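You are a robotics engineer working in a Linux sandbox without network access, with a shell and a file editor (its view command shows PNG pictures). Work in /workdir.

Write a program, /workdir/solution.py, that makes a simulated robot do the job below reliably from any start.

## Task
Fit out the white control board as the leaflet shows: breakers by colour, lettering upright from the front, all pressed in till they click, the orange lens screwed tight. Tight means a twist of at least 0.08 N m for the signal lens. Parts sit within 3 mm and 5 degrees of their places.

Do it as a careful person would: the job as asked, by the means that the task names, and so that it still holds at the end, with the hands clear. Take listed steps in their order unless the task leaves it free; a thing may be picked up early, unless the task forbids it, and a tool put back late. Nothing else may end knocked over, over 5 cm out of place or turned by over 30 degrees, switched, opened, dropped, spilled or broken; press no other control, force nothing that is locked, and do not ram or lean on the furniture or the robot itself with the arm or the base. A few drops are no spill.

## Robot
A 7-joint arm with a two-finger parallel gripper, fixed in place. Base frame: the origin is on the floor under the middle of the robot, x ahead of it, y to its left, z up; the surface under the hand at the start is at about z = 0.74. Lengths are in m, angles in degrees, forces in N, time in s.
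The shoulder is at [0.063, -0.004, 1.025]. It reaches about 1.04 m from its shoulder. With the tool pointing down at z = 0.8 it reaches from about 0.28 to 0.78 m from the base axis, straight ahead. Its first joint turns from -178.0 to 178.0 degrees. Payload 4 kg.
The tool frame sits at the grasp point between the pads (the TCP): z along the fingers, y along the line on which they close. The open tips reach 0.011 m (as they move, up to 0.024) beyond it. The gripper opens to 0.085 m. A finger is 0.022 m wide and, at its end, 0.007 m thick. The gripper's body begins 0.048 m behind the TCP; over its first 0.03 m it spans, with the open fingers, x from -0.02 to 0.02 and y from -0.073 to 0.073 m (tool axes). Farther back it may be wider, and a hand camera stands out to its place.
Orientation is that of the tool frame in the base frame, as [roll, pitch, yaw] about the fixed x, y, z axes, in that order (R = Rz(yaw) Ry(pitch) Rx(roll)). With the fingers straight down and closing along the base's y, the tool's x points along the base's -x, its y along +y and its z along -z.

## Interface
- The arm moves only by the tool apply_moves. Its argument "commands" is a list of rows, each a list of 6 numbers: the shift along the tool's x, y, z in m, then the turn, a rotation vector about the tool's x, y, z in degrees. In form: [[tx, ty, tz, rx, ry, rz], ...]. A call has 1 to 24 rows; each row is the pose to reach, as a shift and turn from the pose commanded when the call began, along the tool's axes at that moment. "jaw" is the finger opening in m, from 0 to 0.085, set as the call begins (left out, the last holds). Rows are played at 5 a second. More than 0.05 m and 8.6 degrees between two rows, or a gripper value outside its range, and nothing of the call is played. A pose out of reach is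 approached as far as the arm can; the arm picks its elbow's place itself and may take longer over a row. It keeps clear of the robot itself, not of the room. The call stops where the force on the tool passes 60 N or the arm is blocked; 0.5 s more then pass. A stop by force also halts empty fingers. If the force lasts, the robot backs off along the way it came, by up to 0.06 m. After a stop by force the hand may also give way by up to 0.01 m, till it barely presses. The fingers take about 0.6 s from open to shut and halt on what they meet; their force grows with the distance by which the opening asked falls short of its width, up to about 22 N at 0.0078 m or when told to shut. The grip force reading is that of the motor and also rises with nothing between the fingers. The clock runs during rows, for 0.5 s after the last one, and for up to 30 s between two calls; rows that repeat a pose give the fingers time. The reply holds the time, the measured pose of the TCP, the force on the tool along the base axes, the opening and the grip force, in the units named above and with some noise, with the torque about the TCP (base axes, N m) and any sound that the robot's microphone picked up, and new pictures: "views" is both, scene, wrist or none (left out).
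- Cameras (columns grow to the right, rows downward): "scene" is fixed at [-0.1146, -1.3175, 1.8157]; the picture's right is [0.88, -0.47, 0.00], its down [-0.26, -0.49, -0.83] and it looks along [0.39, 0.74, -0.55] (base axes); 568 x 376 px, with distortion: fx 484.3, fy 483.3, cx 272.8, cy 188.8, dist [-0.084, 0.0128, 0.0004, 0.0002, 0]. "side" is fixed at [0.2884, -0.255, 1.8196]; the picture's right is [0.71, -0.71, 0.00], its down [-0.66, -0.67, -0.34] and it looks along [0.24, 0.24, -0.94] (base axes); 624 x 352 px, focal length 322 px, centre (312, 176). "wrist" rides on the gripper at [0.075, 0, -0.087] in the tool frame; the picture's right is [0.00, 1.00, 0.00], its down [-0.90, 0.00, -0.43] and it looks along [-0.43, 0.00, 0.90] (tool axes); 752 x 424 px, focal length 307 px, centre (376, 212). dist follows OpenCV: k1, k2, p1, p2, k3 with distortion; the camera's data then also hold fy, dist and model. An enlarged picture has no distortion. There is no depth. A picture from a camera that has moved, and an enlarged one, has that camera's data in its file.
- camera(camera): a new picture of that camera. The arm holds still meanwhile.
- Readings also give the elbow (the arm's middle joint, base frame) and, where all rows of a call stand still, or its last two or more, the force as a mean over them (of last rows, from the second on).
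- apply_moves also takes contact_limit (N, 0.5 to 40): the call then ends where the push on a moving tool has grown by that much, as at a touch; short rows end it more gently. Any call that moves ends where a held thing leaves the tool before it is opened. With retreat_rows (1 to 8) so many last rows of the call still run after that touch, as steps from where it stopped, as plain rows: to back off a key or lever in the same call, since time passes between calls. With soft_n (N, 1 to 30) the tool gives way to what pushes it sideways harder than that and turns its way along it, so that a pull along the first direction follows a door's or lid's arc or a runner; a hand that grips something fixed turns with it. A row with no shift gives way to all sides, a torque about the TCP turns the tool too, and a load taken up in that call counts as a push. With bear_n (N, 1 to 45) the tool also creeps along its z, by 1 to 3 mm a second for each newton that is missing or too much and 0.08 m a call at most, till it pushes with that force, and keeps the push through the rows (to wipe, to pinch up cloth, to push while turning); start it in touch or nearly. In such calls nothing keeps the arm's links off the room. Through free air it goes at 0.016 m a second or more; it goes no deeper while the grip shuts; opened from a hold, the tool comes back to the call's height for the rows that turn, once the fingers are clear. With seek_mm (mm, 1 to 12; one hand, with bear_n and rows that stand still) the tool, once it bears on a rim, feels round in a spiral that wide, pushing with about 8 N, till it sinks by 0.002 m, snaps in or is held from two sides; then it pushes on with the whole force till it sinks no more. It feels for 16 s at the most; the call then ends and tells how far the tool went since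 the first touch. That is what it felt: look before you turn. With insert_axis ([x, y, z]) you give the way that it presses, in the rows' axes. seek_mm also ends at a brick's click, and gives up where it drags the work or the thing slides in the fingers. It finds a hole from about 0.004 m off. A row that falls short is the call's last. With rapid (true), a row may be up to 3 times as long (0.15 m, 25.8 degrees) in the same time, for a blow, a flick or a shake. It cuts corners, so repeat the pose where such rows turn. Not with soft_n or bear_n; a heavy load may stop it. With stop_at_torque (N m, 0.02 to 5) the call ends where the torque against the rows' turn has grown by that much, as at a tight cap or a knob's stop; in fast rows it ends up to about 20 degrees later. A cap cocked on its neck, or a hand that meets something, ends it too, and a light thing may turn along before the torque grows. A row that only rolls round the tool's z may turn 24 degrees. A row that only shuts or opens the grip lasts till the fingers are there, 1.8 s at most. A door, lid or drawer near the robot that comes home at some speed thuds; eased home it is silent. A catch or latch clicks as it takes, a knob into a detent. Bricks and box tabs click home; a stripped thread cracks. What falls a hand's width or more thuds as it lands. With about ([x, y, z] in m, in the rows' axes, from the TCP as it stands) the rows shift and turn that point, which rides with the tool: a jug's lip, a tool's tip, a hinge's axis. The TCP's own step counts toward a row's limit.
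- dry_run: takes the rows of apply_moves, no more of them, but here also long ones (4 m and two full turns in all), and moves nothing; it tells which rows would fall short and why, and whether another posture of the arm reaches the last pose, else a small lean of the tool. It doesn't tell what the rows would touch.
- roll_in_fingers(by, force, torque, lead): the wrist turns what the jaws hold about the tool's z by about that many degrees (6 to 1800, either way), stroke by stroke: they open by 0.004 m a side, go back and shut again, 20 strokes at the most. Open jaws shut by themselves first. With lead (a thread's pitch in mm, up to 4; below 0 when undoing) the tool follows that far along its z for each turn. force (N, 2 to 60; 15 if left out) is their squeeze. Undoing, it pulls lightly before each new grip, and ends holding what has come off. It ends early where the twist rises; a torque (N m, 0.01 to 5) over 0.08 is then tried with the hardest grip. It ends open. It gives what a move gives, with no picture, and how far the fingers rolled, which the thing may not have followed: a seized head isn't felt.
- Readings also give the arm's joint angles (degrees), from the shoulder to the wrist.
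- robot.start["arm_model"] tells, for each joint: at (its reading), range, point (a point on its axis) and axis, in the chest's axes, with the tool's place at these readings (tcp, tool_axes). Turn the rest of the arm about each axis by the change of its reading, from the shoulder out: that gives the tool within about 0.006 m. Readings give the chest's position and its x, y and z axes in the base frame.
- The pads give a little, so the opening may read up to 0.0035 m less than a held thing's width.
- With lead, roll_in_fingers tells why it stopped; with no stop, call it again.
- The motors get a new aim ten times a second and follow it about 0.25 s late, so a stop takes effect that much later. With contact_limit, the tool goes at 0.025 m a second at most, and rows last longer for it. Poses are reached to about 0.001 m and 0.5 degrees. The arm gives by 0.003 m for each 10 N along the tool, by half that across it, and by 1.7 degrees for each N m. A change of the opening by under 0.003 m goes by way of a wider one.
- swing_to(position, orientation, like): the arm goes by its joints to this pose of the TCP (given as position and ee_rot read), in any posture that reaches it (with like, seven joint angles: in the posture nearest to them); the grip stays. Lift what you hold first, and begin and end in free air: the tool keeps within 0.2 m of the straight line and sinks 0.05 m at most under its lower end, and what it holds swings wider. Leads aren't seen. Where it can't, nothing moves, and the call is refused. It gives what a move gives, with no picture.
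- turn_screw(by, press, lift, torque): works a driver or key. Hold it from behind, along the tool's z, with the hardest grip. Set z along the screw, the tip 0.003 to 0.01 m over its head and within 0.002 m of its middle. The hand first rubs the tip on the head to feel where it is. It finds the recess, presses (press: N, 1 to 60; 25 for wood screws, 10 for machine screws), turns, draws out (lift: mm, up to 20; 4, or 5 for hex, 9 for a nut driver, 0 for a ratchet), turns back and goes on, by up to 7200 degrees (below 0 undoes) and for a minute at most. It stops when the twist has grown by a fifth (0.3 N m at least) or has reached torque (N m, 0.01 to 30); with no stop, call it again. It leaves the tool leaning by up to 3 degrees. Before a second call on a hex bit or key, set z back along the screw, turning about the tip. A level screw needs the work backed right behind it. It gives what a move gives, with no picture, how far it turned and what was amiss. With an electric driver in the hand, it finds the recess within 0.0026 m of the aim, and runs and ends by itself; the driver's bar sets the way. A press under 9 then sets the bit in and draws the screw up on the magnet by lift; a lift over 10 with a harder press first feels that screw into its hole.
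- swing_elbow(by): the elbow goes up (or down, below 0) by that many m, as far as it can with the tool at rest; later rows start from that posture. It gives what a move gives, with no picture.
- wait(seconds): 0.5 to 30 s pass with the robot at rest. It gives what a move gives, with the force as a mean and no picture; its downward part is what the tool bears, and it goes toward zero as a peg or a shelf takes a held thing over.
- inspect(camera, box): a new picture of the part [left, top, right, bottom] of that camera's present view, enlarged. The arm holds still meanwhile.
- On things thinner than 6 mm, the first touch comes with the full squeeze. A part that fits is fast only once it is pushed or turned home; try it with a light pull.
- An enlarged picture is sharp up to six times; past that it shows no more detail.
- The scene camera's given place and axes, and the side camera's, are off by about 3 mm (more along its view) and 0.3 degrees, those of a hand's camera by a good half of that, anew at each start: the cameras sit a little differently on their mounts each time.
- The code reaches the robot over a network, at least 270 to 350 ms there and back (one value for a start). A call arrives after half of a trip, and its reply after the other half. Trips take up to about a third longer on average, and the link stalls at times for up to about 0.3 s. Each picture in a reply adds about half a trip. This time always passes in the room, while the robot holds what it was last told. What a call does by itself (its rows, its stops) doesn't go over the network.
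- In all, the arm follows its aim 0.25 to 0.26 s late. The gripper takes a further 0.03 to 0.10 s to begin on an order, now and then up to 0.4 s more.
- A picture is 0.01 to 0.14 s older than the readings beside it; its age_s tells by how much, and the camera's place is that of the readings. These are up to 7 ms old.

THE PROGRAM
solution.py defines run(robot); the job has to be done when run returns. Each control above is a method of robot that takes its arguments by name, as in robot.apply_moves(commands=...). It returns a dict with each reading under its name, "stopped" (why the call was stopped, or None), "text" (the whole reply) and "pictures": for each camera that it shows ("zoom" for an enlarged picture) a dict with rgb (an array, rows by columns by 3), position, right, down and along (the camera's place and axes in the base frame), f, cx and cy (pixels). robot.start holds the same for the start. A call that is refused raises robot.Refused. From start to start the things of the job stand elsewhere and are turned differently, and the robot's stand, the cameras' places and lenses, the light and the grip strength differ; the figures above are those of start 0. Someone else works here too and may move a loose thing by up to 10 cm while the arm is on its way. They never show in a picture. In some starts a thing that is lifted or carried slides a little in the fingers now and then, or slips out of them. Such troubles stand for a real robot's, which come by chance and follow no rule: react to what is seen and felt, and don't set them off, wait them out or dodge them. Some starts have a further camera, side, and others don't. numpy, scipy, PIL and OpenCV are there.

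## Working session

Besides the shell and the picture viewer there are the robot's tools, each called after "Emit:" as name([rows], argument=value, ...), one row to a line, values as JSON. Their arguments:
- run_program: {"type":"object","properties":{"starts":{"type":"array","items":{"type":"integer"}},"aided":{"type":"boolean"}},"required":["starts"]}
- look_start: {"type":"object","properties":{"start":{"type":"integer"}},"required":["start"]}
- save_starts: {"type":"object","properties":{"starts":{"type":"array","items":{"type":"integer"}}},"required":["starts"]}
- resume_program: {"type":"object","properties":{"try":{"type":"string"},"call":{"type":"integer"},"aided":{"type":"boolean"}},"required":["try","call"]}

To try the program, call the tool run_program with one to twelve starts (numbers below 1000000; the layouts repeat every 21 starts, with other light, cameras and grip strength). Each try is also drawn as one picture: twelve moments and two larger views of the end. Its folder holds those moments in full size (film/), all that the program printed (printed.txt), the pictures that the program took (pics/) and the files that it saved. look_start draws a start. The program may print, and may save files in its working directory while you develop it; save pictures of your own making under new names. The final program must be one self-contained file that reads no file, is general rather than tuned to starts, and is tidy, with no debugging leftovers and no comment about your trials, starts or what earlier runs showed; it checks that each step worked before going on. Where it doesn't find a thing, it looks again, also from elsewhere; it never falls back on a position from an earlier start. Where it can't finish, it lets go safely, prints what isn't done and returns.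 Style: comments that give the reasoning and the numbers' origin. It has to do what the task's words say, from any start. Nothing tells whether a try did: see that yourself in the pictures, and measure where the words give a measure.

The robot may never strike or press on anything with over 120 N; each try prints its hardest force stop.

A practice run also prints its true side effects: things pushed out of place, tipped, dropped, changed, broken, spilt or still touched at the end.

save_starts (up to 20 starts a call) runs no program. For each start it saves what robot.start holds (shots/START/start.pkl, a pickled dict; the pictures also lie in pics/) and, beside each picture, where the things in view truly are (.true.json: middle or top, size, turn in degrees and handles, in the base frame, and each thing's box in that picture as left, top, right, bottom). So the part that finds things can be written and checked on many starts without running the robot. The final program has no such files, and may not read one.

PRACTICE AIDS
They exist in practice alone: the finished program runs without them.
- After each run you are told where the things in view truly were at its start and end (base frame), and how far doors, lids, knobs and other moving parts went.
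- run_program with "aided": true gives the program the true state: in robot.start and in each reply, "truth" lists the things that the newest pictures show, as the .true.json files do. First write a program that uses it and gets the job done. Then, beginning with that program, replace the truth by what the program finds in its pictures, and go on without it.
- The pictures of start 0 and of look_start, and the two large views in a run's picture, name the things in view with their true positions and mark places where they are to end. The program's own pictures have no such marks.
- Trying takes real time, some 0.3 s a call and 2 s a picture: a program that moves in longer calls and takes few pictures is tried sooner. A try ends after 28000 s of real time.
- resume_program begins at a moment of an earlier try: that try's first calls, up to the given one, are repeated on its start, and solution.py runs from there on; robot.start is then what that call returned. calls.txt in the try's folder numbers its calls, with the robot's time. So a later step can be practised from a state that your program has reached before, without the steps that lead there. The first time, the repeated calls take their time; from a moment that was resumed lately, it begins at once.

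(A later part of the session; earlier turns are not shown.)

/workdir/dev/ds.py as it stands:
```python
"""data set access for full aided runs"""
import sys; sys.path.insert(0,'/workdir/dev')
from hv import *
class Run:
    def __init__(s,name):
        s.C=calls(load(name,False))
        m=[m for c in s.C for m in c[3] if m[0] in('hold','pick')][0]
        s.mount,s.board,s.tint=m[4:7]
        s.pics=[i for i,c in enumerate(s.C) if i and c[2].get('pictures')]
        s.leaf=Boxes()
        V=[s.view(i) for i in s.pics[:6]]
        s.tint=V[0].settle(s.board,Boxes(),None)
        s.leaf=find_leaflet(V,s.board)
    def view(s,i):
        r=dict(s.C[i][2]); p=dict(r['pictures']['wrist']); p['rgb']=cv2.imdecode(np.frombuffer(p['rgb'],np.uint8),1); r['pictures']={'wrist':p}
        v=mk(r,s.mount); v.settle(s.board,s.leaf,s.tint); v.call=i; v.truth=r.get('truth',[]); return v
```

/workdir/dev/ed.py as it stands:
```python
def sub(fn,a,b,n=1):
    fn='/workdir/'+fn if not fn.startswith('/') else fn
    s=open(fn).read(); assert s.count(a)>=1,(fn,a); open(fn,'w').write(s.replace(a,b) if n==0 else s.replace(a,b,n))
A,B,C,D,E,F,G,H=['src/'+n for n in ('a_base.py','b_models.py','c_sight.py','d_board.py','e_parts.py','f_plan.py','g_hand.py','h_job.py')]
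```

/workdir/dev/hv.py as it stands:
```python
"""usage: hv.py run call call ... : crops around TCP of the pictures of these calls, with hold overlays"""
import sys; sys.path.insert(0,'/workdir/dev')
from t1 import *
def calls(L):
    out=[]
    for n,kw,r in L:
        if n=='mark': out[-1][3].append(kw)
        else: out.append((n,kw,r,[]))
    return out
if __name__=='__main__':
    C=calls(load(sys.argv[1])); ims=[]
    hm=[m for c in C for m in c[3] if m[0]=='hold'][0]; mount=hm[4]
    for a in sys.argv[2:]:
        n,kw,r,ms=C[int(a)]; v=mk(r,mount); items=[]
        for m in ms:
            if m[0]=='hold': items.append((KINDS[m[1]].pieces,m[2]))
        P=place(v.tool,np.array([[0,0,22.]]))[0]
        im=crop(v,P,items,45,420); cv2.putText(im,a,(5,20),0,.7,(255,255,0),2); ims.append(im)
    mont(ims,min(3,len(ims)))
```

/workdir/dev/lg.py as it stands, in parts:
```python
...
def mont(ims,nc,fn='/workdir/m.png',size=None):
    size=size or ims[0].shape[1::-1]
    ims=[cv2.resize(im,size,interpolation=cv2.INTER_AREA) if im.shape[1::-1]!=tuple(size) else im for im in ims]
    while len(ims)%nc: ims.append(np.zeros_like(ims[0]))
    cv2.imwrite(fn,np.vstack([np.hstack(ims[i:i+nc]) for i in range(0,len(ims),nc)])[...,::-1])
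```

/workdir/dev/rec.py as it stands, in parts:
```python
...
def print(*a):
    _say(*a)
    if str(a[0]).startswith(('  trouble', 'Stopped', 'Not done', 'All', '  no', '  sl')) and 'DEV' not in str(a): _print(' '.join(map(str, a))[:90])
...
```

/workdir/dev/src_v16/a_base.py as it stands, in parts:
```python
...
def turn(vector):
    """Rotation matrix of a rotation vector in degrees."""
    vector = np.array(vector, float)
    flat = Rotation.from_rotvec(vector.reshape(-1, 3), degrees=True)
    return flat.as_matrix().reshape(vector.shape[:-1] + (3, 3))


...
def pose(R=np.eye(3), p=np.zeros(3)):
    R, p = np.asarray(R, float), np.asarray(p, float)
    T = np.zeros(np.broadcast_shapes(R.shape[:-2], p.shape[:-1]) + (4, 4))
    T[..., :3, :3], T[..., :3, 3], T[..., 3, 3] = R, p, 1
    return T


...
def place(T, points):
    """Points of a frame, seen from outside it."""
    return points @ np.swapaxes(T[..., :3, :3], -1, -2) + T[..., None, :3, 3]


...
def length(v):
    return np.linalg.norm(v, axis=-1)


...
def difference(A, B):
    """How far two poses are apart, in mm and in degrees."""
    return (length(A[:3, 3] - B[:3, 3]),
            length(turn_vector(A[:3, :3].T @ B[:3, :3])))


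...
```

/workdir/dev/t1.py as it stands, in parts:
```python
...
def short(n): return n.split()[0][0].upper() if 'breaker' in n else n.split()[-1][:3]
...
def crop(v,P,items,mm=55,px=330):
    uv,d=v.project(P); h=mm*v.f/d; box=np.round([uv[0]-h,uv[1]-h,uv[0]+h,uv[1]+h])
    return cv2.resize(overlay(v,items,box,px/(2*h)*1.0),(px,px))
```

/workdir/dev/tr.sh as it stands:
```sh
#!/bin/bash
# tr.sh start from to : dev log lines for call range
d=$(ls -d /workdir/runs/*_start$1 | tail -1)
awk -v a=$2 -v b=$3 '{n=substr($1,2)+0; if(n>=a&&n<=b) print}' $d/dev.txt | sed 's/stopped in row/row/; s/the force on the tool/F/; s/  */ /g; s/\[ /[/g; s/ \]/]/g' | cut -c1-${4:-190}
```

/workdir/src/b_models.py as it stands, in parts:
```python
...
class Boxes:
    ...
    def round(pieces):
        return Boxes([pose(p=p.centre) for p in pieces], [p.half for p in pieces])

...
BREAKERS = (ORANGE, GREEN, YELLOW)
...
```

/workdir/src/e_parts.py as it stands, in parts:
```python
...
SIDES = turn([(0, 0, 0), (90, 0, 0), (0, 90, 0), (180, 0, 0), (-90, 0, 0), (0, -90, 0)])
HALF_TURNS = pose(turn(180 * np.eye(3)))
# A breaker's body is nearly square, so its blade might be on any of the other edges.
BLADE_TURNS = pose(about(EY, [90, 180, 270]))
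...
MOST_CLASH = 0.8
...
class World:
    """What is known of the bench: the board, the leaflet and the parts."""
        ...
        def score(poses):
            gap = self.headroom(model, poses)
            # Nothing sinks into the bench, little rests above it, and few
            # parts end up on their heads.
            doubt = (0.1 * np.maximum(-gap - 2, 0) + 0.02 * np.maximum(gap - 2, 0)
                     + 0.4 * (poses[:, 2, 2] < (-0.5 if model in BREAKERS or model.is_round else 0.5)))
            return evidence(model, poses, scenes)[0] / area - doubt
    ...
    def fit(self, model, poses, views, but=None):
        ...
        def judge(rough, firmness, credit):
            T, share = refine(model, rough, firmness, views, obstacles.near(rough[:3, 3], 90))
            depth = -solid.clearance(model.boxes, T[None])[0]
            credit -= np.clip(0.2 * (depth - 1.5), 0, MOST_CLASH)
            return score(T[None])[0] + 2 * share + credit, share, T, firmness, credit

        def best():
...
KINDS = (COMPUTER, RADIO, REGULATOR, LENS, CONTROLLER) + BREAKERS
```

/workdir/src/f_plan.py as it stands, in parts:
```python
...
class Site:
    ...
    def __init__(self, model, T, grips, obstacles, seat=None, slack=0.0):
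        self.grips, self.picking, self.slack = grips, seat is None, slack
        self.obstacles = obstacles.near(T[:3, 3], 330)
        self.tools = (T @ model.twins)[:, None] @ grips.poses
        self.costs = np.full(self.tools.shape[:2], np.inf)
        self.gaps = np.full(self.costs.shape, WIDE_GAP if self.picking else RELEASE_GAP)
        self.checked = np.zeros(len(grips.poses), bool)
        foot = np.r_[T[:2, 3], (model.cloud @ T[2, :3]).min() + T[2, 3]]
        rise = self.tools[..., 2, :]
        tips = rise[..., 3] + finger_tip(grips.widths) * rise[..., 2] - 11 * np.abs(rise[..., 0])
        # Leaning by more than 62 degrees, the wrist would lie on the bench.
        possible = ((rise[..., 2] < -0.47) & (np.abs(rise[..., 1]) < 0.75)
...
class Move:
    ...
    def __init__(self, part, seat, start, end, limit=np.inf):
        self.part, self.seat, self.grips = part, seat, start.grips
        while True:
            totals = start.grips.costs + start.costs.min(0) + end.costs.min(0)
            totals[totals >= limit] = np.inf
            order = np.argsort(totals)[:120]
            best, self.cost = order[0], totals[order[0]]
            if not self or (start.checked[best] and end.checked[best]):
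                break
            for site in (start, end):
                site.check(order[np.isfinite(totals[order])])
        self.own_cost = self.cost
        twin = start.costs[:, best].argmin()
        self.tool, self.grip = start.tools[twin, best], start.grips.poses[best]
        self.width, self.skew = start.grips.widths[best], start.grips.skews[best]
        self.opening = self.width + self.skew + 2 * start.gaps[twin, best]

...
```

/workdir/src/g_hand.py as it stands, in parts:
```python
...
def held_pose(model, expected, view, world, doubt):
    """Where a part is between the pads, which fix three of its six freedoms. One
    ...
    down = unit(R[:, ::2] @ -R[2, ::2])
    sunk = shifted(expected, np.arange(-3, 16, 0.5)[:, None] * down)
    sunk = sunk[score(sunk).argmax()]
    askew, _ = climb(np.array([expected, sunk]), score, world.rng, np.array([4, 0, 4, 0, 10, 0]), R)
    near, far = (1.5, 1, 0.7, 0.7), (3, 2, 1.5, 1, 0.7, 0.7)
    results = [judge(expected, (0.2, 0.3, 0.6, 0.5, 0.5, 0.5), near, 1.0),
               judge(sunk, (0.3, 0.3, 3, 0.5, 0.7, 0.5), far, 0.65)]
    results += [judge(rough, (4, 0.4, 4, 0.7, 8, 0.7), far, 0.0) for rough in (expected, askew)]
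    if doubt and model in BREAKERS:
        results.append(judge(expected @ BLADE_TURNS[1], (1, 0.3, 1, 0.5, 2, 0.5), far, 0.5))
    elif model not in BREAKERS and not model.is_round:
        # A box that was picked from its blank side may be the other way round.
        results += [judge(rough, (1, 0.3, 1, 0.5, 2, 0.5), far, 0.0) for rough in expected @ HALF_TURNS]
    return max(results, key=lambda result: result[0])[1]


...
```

```bash
cd /workdir/dev; bash tr.sh 84 9 100 150 | grep -v "agree\|refit yel" | head -48; echo; bash tr.sh 82 9 60 150 | grep -v agree | head -16
```

```text
[9 1108] refit orange breaker True [-2.1 -0.9 -2. 60.6 104.1 -109.6] 3 [1.8, 0.44, 0.86, 0.25] at [-5.8 -97.5 14.1] tilt 159
[10 1117] refit orange breaker True [0.1 0.1 -0.2 -1. 0.1 -0.2] 3 [2.61, 0.92, 0.9, 0.0] at [-5.7 -97.4 13.9] tilt 158
[10 1117] orange breaker for the bench at (10, -240), on the way
[14 1125] picked cost 4.4 w 30/46 lean 14 open 31.5 miss [-0.5 1.1 -0.1 -0.5 -0.1 -0.] F [-0.1 0.2 0.] j [-12. 40. -6. 105. 19. 22. -9.]
[18 1133] at [0.5 -0.9 0.7] tilt 0.3 F [0.3 -0.2 0.1] M [0.01, 0.01, -0.01] [] row 6: F lean 8
[21 1145] refit orange breaker True [0.4 -1.6 2. -78.4 44.1 1.] 1 [2.67, 0.85, 0.95, 0.25] at [10.5 -241.6 7.] tilt 90
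[21 1145] orange breaker for the bench at (10, -290), on the way
[25 1153] picked cost 3.7 w 10/24 lean 23 open 9.7 miss [0.4 0.8 0.2 -0.1 0.1 0.3] F [0. -0.2 -0.] j [-34. 54. 5. 76. -32. 58. -63.]
[29 1160] at [0.4 0.3 -0.2] tilt 0.0 F [0.1 0.2 0.7] M [-0.03, -0.03, -0.01] [] row 5: F lean 23
[33 1172] refit orange breaker True [0.3 0.1 -0. 0. 0. 0.4] 1 [2.88, 0.9, 1.0, 0.25] at [10.5 -289.8 7.] tilt 90
[33 1172] orange breaker for the slot at (-30, -39)
[37 1179] picked cost 6.9 w 10/24 lean 60 open 10.1 miss [0.9 -0.2 -0.8 -0.3 0.2 -0.3] F [0. -0.2 0.1] j [-68. 83. -43. 51. -13. 77. 117.]
[38 1185] hold doubt 0.0 [-0. -0.1 -0.2 -0.1 -0.1 0.1] open 10.1 TRUE [0.4 -0.5 -4.2] tilt 90/0
[41 1190] at [0.3 0.8 3.5] tilt 0.3 F [-0.5 0. 0.7] M [-0.01, -0.02, 0.01] [] row 10: F lean 30
[42 1208] it was felt in orange breaker []
[42 1208] at [-0. -0.1 3.4] tilt 0.4 F [-0.1 0.1 7.6] M [-0.05, 0.1, 0.0] [] lean 30
[42 1208] it stopped 3.3 mm short without a click; lifting it to measure again
[43 1210] hold doubt 0.5 [-0. 0. -0.2 -0. -0. 0.1] open 10.1 TRUE [1.2 0.1 -3.6] tilt 89/0
[49 1218] at [-0.7 0.1 3.7] tilt 0.2 F [0. -0.6 -0.1] M [0.01, 0.02, 0.01] [] row 6: F lean 30
[50 1236] it was felt in orange breaker []
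[50 1236] at [-0.1 -1.1 3.5] tilt 0.3 F [-0.4 0.3 7.8] M [0.04, 0.0, -0.03] [] lean 30
[50 1236] it stopped 3.5 mm short without a click; lifting it to measure again
[51 1238] hold doubt 1.0 [0.7 0. -1. -0. -0.1 0.1] open 10.1 TRUE [0.7 -0. -3.5] tilt 90/0
[57 1246] at [0.2 0.3 4.] tilt 0.1 F [-0.8 -1.5 0.3] M [-0.01, 0.01, 0.03] [] row 6: F lean 30
[58 1263] it was felt in orange breaker []
[58 1263] at [0.5 -0.6 3.9] tilt 0.3 F [-0.4 0.1 7.8] M [0.07, 0.02, -0.03] [] lean 30
[58 1263] it stopped 3.9 mm short without a click; lifting it to measure again
[58 1263] trouble: it does not go in
[63 1276] at [-0.4 -0.2 0.9] tilt 0.3 F [0. -0.2 1.5] M [0.0, 0.01, -0.01] [] row 5: F lean 60
[67 1285] refit orange breaker True [-0.8 2.4 -2.9 -63.5 109.9 127.4] 1 [2.29, 0.67, 0.89, 0.25] at [-171.1 2.1 -6.] tilt 180
[68 1290] refit orange breaker True [0.1 -0.1 -0. 0. -0. -179.9] 2 [1.86, 0.5, 0.98, 0.25] at [-171.1 2. -6.] tilt 180
[70 1302] refit orange breaker True [-0.1 -0.1 0.1 -0. 0. -0.3] 3 [2.38, 0.72, 1.0, 0.25] at [-171.2 1.9 -5.9] tilt 180
[70 1302] orange breaker for the bench at (-170, -100), on the way
[74 1310] picked cost 7.8 w 10/24 lean 45 open 9.9 miss [-1.3 0.3 1.1 0.3 0. -0.1] F [-0.1 0.1 -0.1] j [-56. 80. -66. 93. 32. 72. 106.]
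[78 1321] at [-0.4 0.6 -0.3] tilt 0.4 F [-0.1 0.8 0.7] M [-0.03, 0.0, 0.01] [] row 6: F lean 45
[81 1328] refit orange breaker True [-0.5 1.9 -0.7 -1.5 1.1 0.4] 1 [2.58, 0.9, 0.94, 0.0] at [-170.5 -98.2 -4.7] tilt 89
[81 1328] orange breaker for the slot at (-30, -39)
[85 1335] picked cost 8.7 w 10/24 lean 59 open 10.1 miss [0.2 0.2 -0.7 0.1 0.2 0.2] F [-0.2 0.1 0.] j [-79. 88. -66. 89. 24. 72. 106.]
[87 1342] hold doubt 0.0 [-0.3 -0.1 -0.9 -0. 0. 0.] open 10.1 TRUE [0.5 -0.1 -2.1] tilt 1/0
[93 1350] at [-0.3 0.7 6.5] tilt 0.1 F [-0.6 -0.5 -0.1] M [0.0, 0.04, -0.04] [] row 6: F lean 30
[94 1353] it was felt in orange breaker ['snap']
[94 1353] at [-1.2 0.1 -0.6] tilt 1.1 F [-1.7 -0.2 5.1] M [0.01, 0.1, 0.02] ['snap'] row 3: it sank and bears agai lean 31
[97 1364] refit green breaker True [-0.5 0.2 -0.3 -0. -0. 0.1] 3 [2.84, 0.88, 0.98, 0.25] at [-168.5 98.9 -4.4] tilt 90
[97 1364] green breaker for the holder at (-68, -235), on the way

[10 1068] refit orange breaker True [-0.1 -0.3 -1.2 -5.6 -1.5 -0.9] 3 [3.61, 0.69, 0.94, -0.12] at [0.4 -76.2 7.4] tilt 95
[11 1072] refit orange breaker True [-0.1 0.3 1.6 5.6 -7.6 1.8] 3 [3.57, 0.68, 1.0, -0.34] at [0.3 -75.8 9.] tilt 104
[12 1079] refit orange breaker True [-0.1 -0.4 -0.2 -11.8 5.8 -3.1] 3 [3.93, 0.9, 0.96, 0.0] at [0.2 -76.3 8.8] tilt 93
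[12 1079] orange breaker for the bench at (-170, -100), on the way
[18 1090] trouble: the fingers shut to 26 mm, not 34
[21 1097] refit orange breaker False [0. 0. 0. 0. 0. 0.] 3 [3.45, 0.32, 0.95, 0.25] at [0.2 -76.3 8.8] tilt 93
[22 1102] found orange breaker [4.5 -71.6 8.2] tilt 94 2
[29 1126] refit orange breaker True [-0.4 -0.1 1.9 -2.6 1.9 1.4] 3 [2.51, 0.74, 0.96, -0.05] at [4.2 -71.7 10.1] tilt 92
[29 1126] orange breaker for the bench at (-170, -100), on the way
[33 1133] picked cost 14.0 w 34/48 lean 14 open 33.6 miss [-0.2 0.2 0.3 0.4 -0. 0.3] F [0.4 0.2 0.] j [-19. 51. 10. 78. -25. 59. -46.]
[37 1143] at [0.4 -0.2 0.6] tilt 0.1 F [0.2 0.1 -0.4] M [0.01, -0.01, -0.03] [] row 4: F lean 22
[41 1153] refit orange breaker True [0.6 0.3 -0. 0. -0. -1.3] 1 [4.23, 0.9, 0.99, 0.25] at [-169.2 -99.9 -14.] tilt 90
[41 1153] orange breaker for the slot at (-30, -39)
[45 1160] picked cost 15.7 w 30/44 lean 60 open 30.0 miss [0.7 0.1 -0.1 0.1 -0.3 -0.3] F [-0.2 0.2 0.5] j [-72. 77. -37. 71. -2. 84. 135.]
[47 1169] hold doubt 0.0 [0. -0. 0.2 0. 0. -0.] open 30.0 TRUE [0.7 0.2 -0.5] tilt 0/0
[53 1177] at [0. 0.6 -0.] tilt 0.1 F [1.1 1.2 0.9] M [0.08, 0.02, 0.05] ['snap'] row 8: F lean 30
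```

```bash
cd /workdir/dev; python - <<'E'
from ds import *
R=Run('022_start84'); ims=[]
for c,P in ((21,(10,-241,7)),(33,(10,-290,7)),(38,None),(67,(-171,2,-6)),(68,(-171,2,-6)),(70,(-171,2,-6))):
    v=R.view(c); Q=place(v.tool,np.array([[0,0,22.]]))[0] if P is None else place(R.board,np.array([P],float))[0]
    t=min(v.truth,key=lambda t:length(np.array(t['centre'])*1e3-Q)); print(c,t['tilt'],t['yaw'],(np.array(t['centre'])*1e3-R.board[:3,3]).round())
    im=crop(v,Q,[],32,300); cv2.putText(im,str(c),(5,20),0,.7,(255,255,0),2); ims.append(im)
mont(ims,3)
E
```

```text
21 180 -29.0 [  11. -241.    9.]
33 180 -30.0 [  12. -289.    9.]
38 90 -90.0 [-26. -40.  55.]
67 180 30.0 [-171.    1.   -2.]
68 180 30.0 [-171.    1.   -2.]
70 180 30.0 [-171.    1.   -2.]
```

View /workdir/m.png

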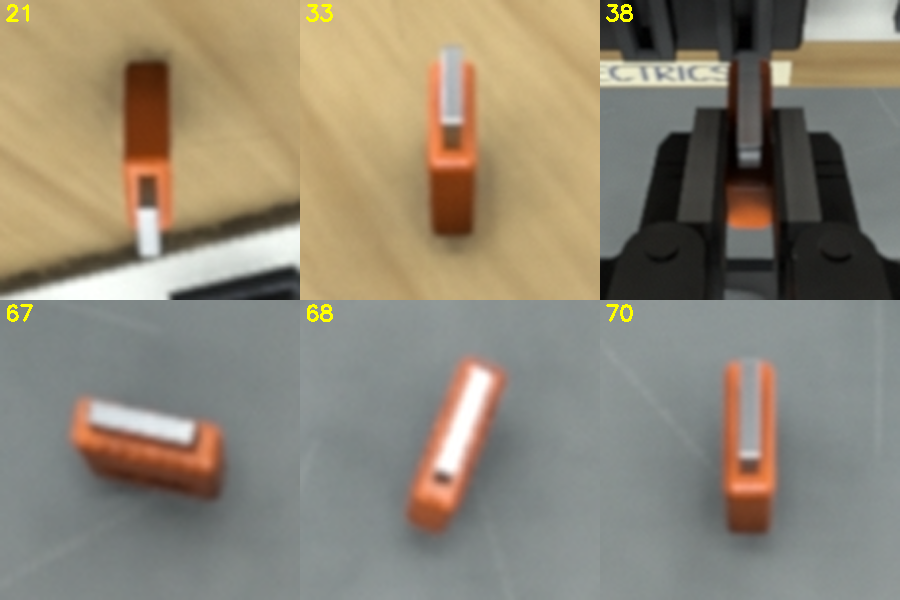

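```bash
cd /workdir/dev; python - <<'E'
from ed import *
sub(G,"""    if doubt and model in BREAKERS:
        results.append(judge(expected @ BLADE_TURNS[1], (1, 0.3, 1, 0.5, 2, 0.5), far, 0.5))
    elif model not in BREAKERS and not model.is_round:
        # A box that was picked from its blank side may be the other way round.
        results += [judge(rough, (1, 0.3, 1, 0.5, 2, 0.5), far, 0.0) for rough in expected @ HALF_TURNS]
""","""    # A box that was picked from a blank side may be another way round than it seemed.
    for rough in () if model.is_round else expected @ (BLADE_TURNS if model in BREAKERS else HALF_TURNS):
        if abs(np.ptp(place(rough, model.cloud) @ R[:, 1]) - view.opening) < 3:
            results.append(judge(rough, (2, 0.3, 2, 0.5, 2, 0.5), far, 0.0))
""")
sub(E,"""            credit -= np.clip(0.2 * (depth - 1.5), 0, MOST_CLASH)
            return score(T[None])[0] + 2 * share + credit, share, T, firmness, credit
""","""            merit = score(T[None])[0] + 2 * share + credit - np.clip(0.2 * (depth - 1.5), 0, MOST_CLASH)
            # A part that the hand has set down most likely still lies that way up.
            if but and not but.views and np.abs(T[2, :3]) @ np.abs(but.pose[2, :3]) > 0.9 and T[2, 2] * but.pose[2, 2] > -0.5:
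                merit += 0.5
            return merit, share, T, firmness, credit
""")
E
grep -n "credit" ../src/e_parts.py | sed -n 1,20p; cat h5.py | head -30
```

```text
244:        (pose, firmness, credit). The less freedom, the more credit."""
270:        def judge(rough, firmness, credit):
273:            merit = score(T[None])[0] + 2 * share + credit - np.clip(0.2 * (depth - 1.5), 0, MOST_CLASH)
277:            return merit, share, T, firmness, credit
291:            _, _, T, firmness, credit = best()
292:            results += [judge(rough, firmness, credit) for rough in T @ BLADE_TURNS]
293:        merit, share, T, _, credit = best()
295:        self.last = (merit, share, colours, credit); self.all = results
340:        for views, credit in (([view] + part.views[:2], 0.6), ([view], 0.0))[not part.views:]:
344:                found.append((mark + credit, result[1]))
"""in-hand flipped-blade margins"""
from ds import *
import inspect as _i
src=open('/workdir/src/g_hand.py').read()
src=src[src.index('def held_pose'):src.index('class Hand')].replace('return max(results, key=lambda result: result[0])[1]','return results')
exec(src)
for s in sys.argv[1:]:
    R=Run(s); out=[]
    for i,c in enumerate(R.C):
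        for m in c[3]:
            if m[0]=='hold' and KINDS[m[1]] in BREAKERS:
                v=R.view(i); W=World(R.board,R.leaf)
                res=held_pose(KINDS[m[1]],m[3],v,W,1.0)
                mid=m[3][:3,3]; t=min(v.truth,key=lambda t:length(mid-1e3*np.array(t['centre'])))
                out.append('%s%.0f:%.1f'%('FLIP%d '%i if t['tilt']>150 else '',c[2]['opening']*1e3,res[-1][0]-max(r[0] for r in res[:-1])))
    print(s,' '.join(out))
```

```bash
cd /workdir/dev; python - <<'E'
from ed import *
sub(E,"""            merit = score(T[None])[0] + 2 * share + credit - np.clip(0.2 * (depth - 1.5), 0, MOST_CLASH)
            # A part that the hand has set down most likely still lies that way up.
            if but and not but.views and np.abs(T[2, :3]) @ np.abs(but.pose[2, :3]) > 0.9 and T[2, 2] * but.pose[2, 2] > -0.5:
                merit += 0.5
            return merit, share, T, firmness, credit
""","""            credit -= np.clip(0.2 * (depth - 1.5), 0, MOST_CLASH)
            # A part that the hand has set down most likely still lies that way up.
            as_left = but and not but.views and ((but.pose @ model.twins)[:, 2, :3] @ T[2, :3]).max() > 0.9
            return score(T[None])[0] + 2 * share + credit + 0.5 * bool(as_left), share, T, firmness, credit
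""")
E
cat > h6.py <<'E'
"""in-hand: margins of the flipped hypotheses at full doubt"""
from ds import *
from collections import defaultdict
src=open('/workdir/src/g_hand.py').read()
src=src[src.index('def held_pose'):src.index('class Hand')].replace('return max(results, key=lambda result: result[0])[1]','return results')
exec(src); out=defaultdict(list)
for s in sys.argv[1:]:
    R=Run(s)
    for i,c in enumerate(R.C):
        for m in c[3]:
            if m[0]=='hold' and not KINDS[m[1]].is_round:
                v=R.view(i); W=World(R.board,R.leaf); model=KINDS[m[1]]
                res=held_pose(model,m[3],v,W,1.0)
                t=min(v.truth,key=lambda t:length(m[3][:3,3]-1e3*np.array(t['centre'])))
                flips=[r[0] for r in res[4:] if min(difference(r[1],Q)[1] for Q in m[3]@model.twins)>45]
                if not flips: continue
                d=max(flips)-max(r[0] for r in res[:4])
                if t['tilt']>45: print('FLIP',s,i,model.name,t['tilt'],'%.1f'%d)
                else: out[short(model.name) if model not in BREAKERS else 'B%d'%round(v.opening,-1)].append(d)
for k,v in out.items(): print(k,len(v),np.sort(v)[-4:].round(1),'median %.1f'%np.median(v))
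E
export OMP_NUM_THREADS=1; (python h6.py 42 43 44 46 47 48 020_start65 020_start72 020_start73 021_start79 021_start80 022_start84 >/tmp/a.txt & python h6.py 50 51 52 53 54 56 020_start74 020_start77 020_start78 021_start81 021_start83 >/tmp/b.txt; wait); cat /tmp/a.txt /tmp/b.txt
```

```text
FLIP 47 239 yellow breaker 90 -2.0
FLIP 022_start84 38 orange breaker 90 0.4
FLIP 022_start84 43 orange breaker 89 0.5
FLIP 022_start84 51 orange breaker 90 0.4
com 11 [-0.4 -0.3 -0.3 -0.2] median -0.4
reg 13 [-0.7 -0.7 -0.6 -0. ] median -0.8
rad 12 [-0.6 -0.5 -0.4 -0.4] median -0.6
con 48 [0.  0.  0.1 0.3] median -0.4
B10 27 [-0.1 -0.1 -0.1 -0. ] median -0.3
B30 44 [-0.  -0.   0.1  0.2] median -0.6
FLIP 50 244 yellow breaker 90 -0.5
FLIP 54 186 orange breaker 180 0.3
FLIP 54 194 orange breaker 179 0.3
FLIP 54 217 orange breaker 180 0.3
FLIP 54 223 orange breaker 180 0.5
FLIP 54 249 orange breaker 176 0.5
FLIP 54 257 orange breaker 176 0.1
FLIP 54 279 orange breaker 180 0.3
FLIP 54 287 orange breaker 180 0.3
FLIP 54 310 orange breaker 179 0.5
FLIP 54 315 orange breaker 178 0.5
FLIP 54 344 orange breaker 180 0.4
FLIP 54 352 orange breaker 180 0.4
FLIP 54 431 orange breaker 172 0.6
FLIP 54 439 orange breaker 172 0.9
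FLIP 54 440 orange breaker 164 -0.6
com 11 [-0.5 -0.4 -0.4 -0.4] median -0.6
reg 11 [-0.7 -0.6 -0.6 -0.1] median -0.9
rad 11 [-0.5 -0.5 -0.5 -0.4] median -0.8
con 44 [0.  0.1 0.2 0.2] median -0.3
B10 24 [-0.1 -0.1  0.1  0.2] median -0.2
B30 45 [-0.2 -0.1 -0.   0.2] median -0.6
```

```bash
cd /workdir/dev; python - <<'E'
from ed import *
sub(G,"""    # A box that was picked from a blank side may be another way round than it seemed.
    for rough in () if model.is_round else expected @ (BLADE_TURNS if model in BREAKERS else HALF_TURNS):
        if abs(np.ptp(place(rough, model.cloud) @ R[:, 1]) - view.opening) < 3:
            results.append(judge(rough, (2, 0.3, 2, 0.5, 2, 0.5), far, 0.0))
""","""    for rough in expected @ BLADE_TURNS if doubt and model in BREAKERS else ():
        if abs(np.ptp(place(rough, model.cloud) @ R[:, 1]) - view.opening) < 3:
            results.append(judge(rough, (2, 0.3, 2, 0.5, 2, 0.5), far, 0.5))
""")
sub(E,"""HALF_TURNS = pose(turn(180 * np.eye(3)))
""","")
sub(F,"""        self.grips, self.picking, self.slack = grips, seat is None, slack
""","""        self.grips, self.picking, self.slack = grips, seat is None, slack
        self.upright, self.framed = T[2, 2] > 0.7, seat is not None and seat.kind == 'frame'
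""")
sub(F,"""            totals[totals >= limit] = np.inf
""","""            # Only a box that stands upright shows for sure which way its lettering runs.
            totals[(totals >= limit) | (end.framed and not start.upright)] = np.inf
""")
E
export OMP_NUM_THREADS=1; time (python t15.py 42 43 >/tmp/a.txt & python t15.py 46 47 >/tmp/b.txt; wait); cat /tmp/a.txt /tmp/b.txt | sed "s/[(),']//g" | cut -c1-700
```

```text
43 com 1 [   7. -347.] d789 [bench/t90/c3 bench/t90/c3 bench/t90/c3 bench/t90/c3 bench/t90/c3] 25s
43 com 4 [ 149. -354.] d918 [NONE] 0s
43 O 1 [ 120. -209.] d838 [NONE] 0s
[O 1 X 1 O 1 2 1 O 2 2 2 O 3 2 1 O 3 3 1 Y 1 2 2 Y 2 2 1 Y 2 3 1 Y 3 3 2 com 1 X 1 com 1 4 1 com 2 3 2 com 3 3 2 com 4 X 1 com 4 3 1 com 5 2 1 com 5 3 1 con 1 2 1 con 1 3 1 con 2 2 1 con 2 3 1 con 3 3 2 len 1 2 2 len 3 2 2 rad 1 2 1 rad 1 3 1 rad 2 2 2 rad 3 3 2 rad 4 2 1 rad 4 3 1 rad 5 2 2 reg 1 2 2 reg 2 2 2 reg 3 3 2 reg 4 3 2 reg 5 2 1 reg 5 3 1]
46 com 3 [ -2. 209.] d590 [bench/t180/c2 bench/t180/c1 bench/t180/c1 bench/t180/c1 bench/t180/c1] 24s
[O 1 2 2 O 2 2 2 O 3 2 1 O 3 3 1 Y 1 2 1 Y 1 3 1 Y 2 2 1 Y 2 3 1 Y 3 3 2 com 1 3 1 com 1 5 1 com 2 2 1 com 2 3 1 com 3 X 1 com 3 3 1 com 4 3 1 com 4 4 1 com 5 2 1 com 5 3 1 con 1 2 1 con 1 3 1 con 2 2 1 con 2 3 1 con 3 3 2 len 1 2 2 len 3 2 2 rad 1 2 2 rad 2 2 2 rad 3 3 2 rad 4 2 2 rad 5 2 1 rad 5 3 1 reg 1 3 2 reg 2 2 2 reg 3 3 2 reg 4 3 2 reg 5 2 1 reg 5 3 1]
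real	5m7.195s
user	10m7.880s
sys	0m0.675s
```

```bash
cd /workdir; ls; ls dev; wc -l src/*.py
```

```text
dev
dev.txt
m.png
m1.png
pics
runs
shots
solution.py
src
start0
tab.py
aim.py
b1.py
b1.sh
b1r.py
b2.py
b3.py
b3.sh
b4.py
b4.sh
ba.py
base.py
both.sh
build.sh
c1.py
c2.py
c3.py
c4.py
c5.py
col.py
ds.py
e1.py
e2.py
e3.py
e4.py
e5.py
ed.py
f1.py
g1.py
h1.py
h2.py
h3.py
h3r.py
h4.py
h5.py
h6.py
he0.npy
hv.py
hz.py
j1.py
l1.py
l2.py
lay.py
lg.py
mont.py
p1.py
p2.py
p3.py
pv.py
r1.py
r2.py
rec.py
src_v14
src_v15
src_v16
sv.py
sv.sh
t1.py
t10.py
t11.py
t12.py
t13.py
t14.py
t15.py
t16.py
t2.py
t3.py
t4.py
t5.py
t6.py
t7.py
t8.py
t9.py
tb.sh
tr.sh
tri.py
x_drop.py
x_first.py
x_resume.py
x_tumble.py
x_tumble2.py
z.py
   286 src/a_base.py
   308 src/b_models.py
   234 src/c_sight.py
    75 src/d_board.py
   375 src/e_parts.py
   374 src/f_plan.py
   442 src/g_hand.py
   246 src/h_job.py
  2340 total
```

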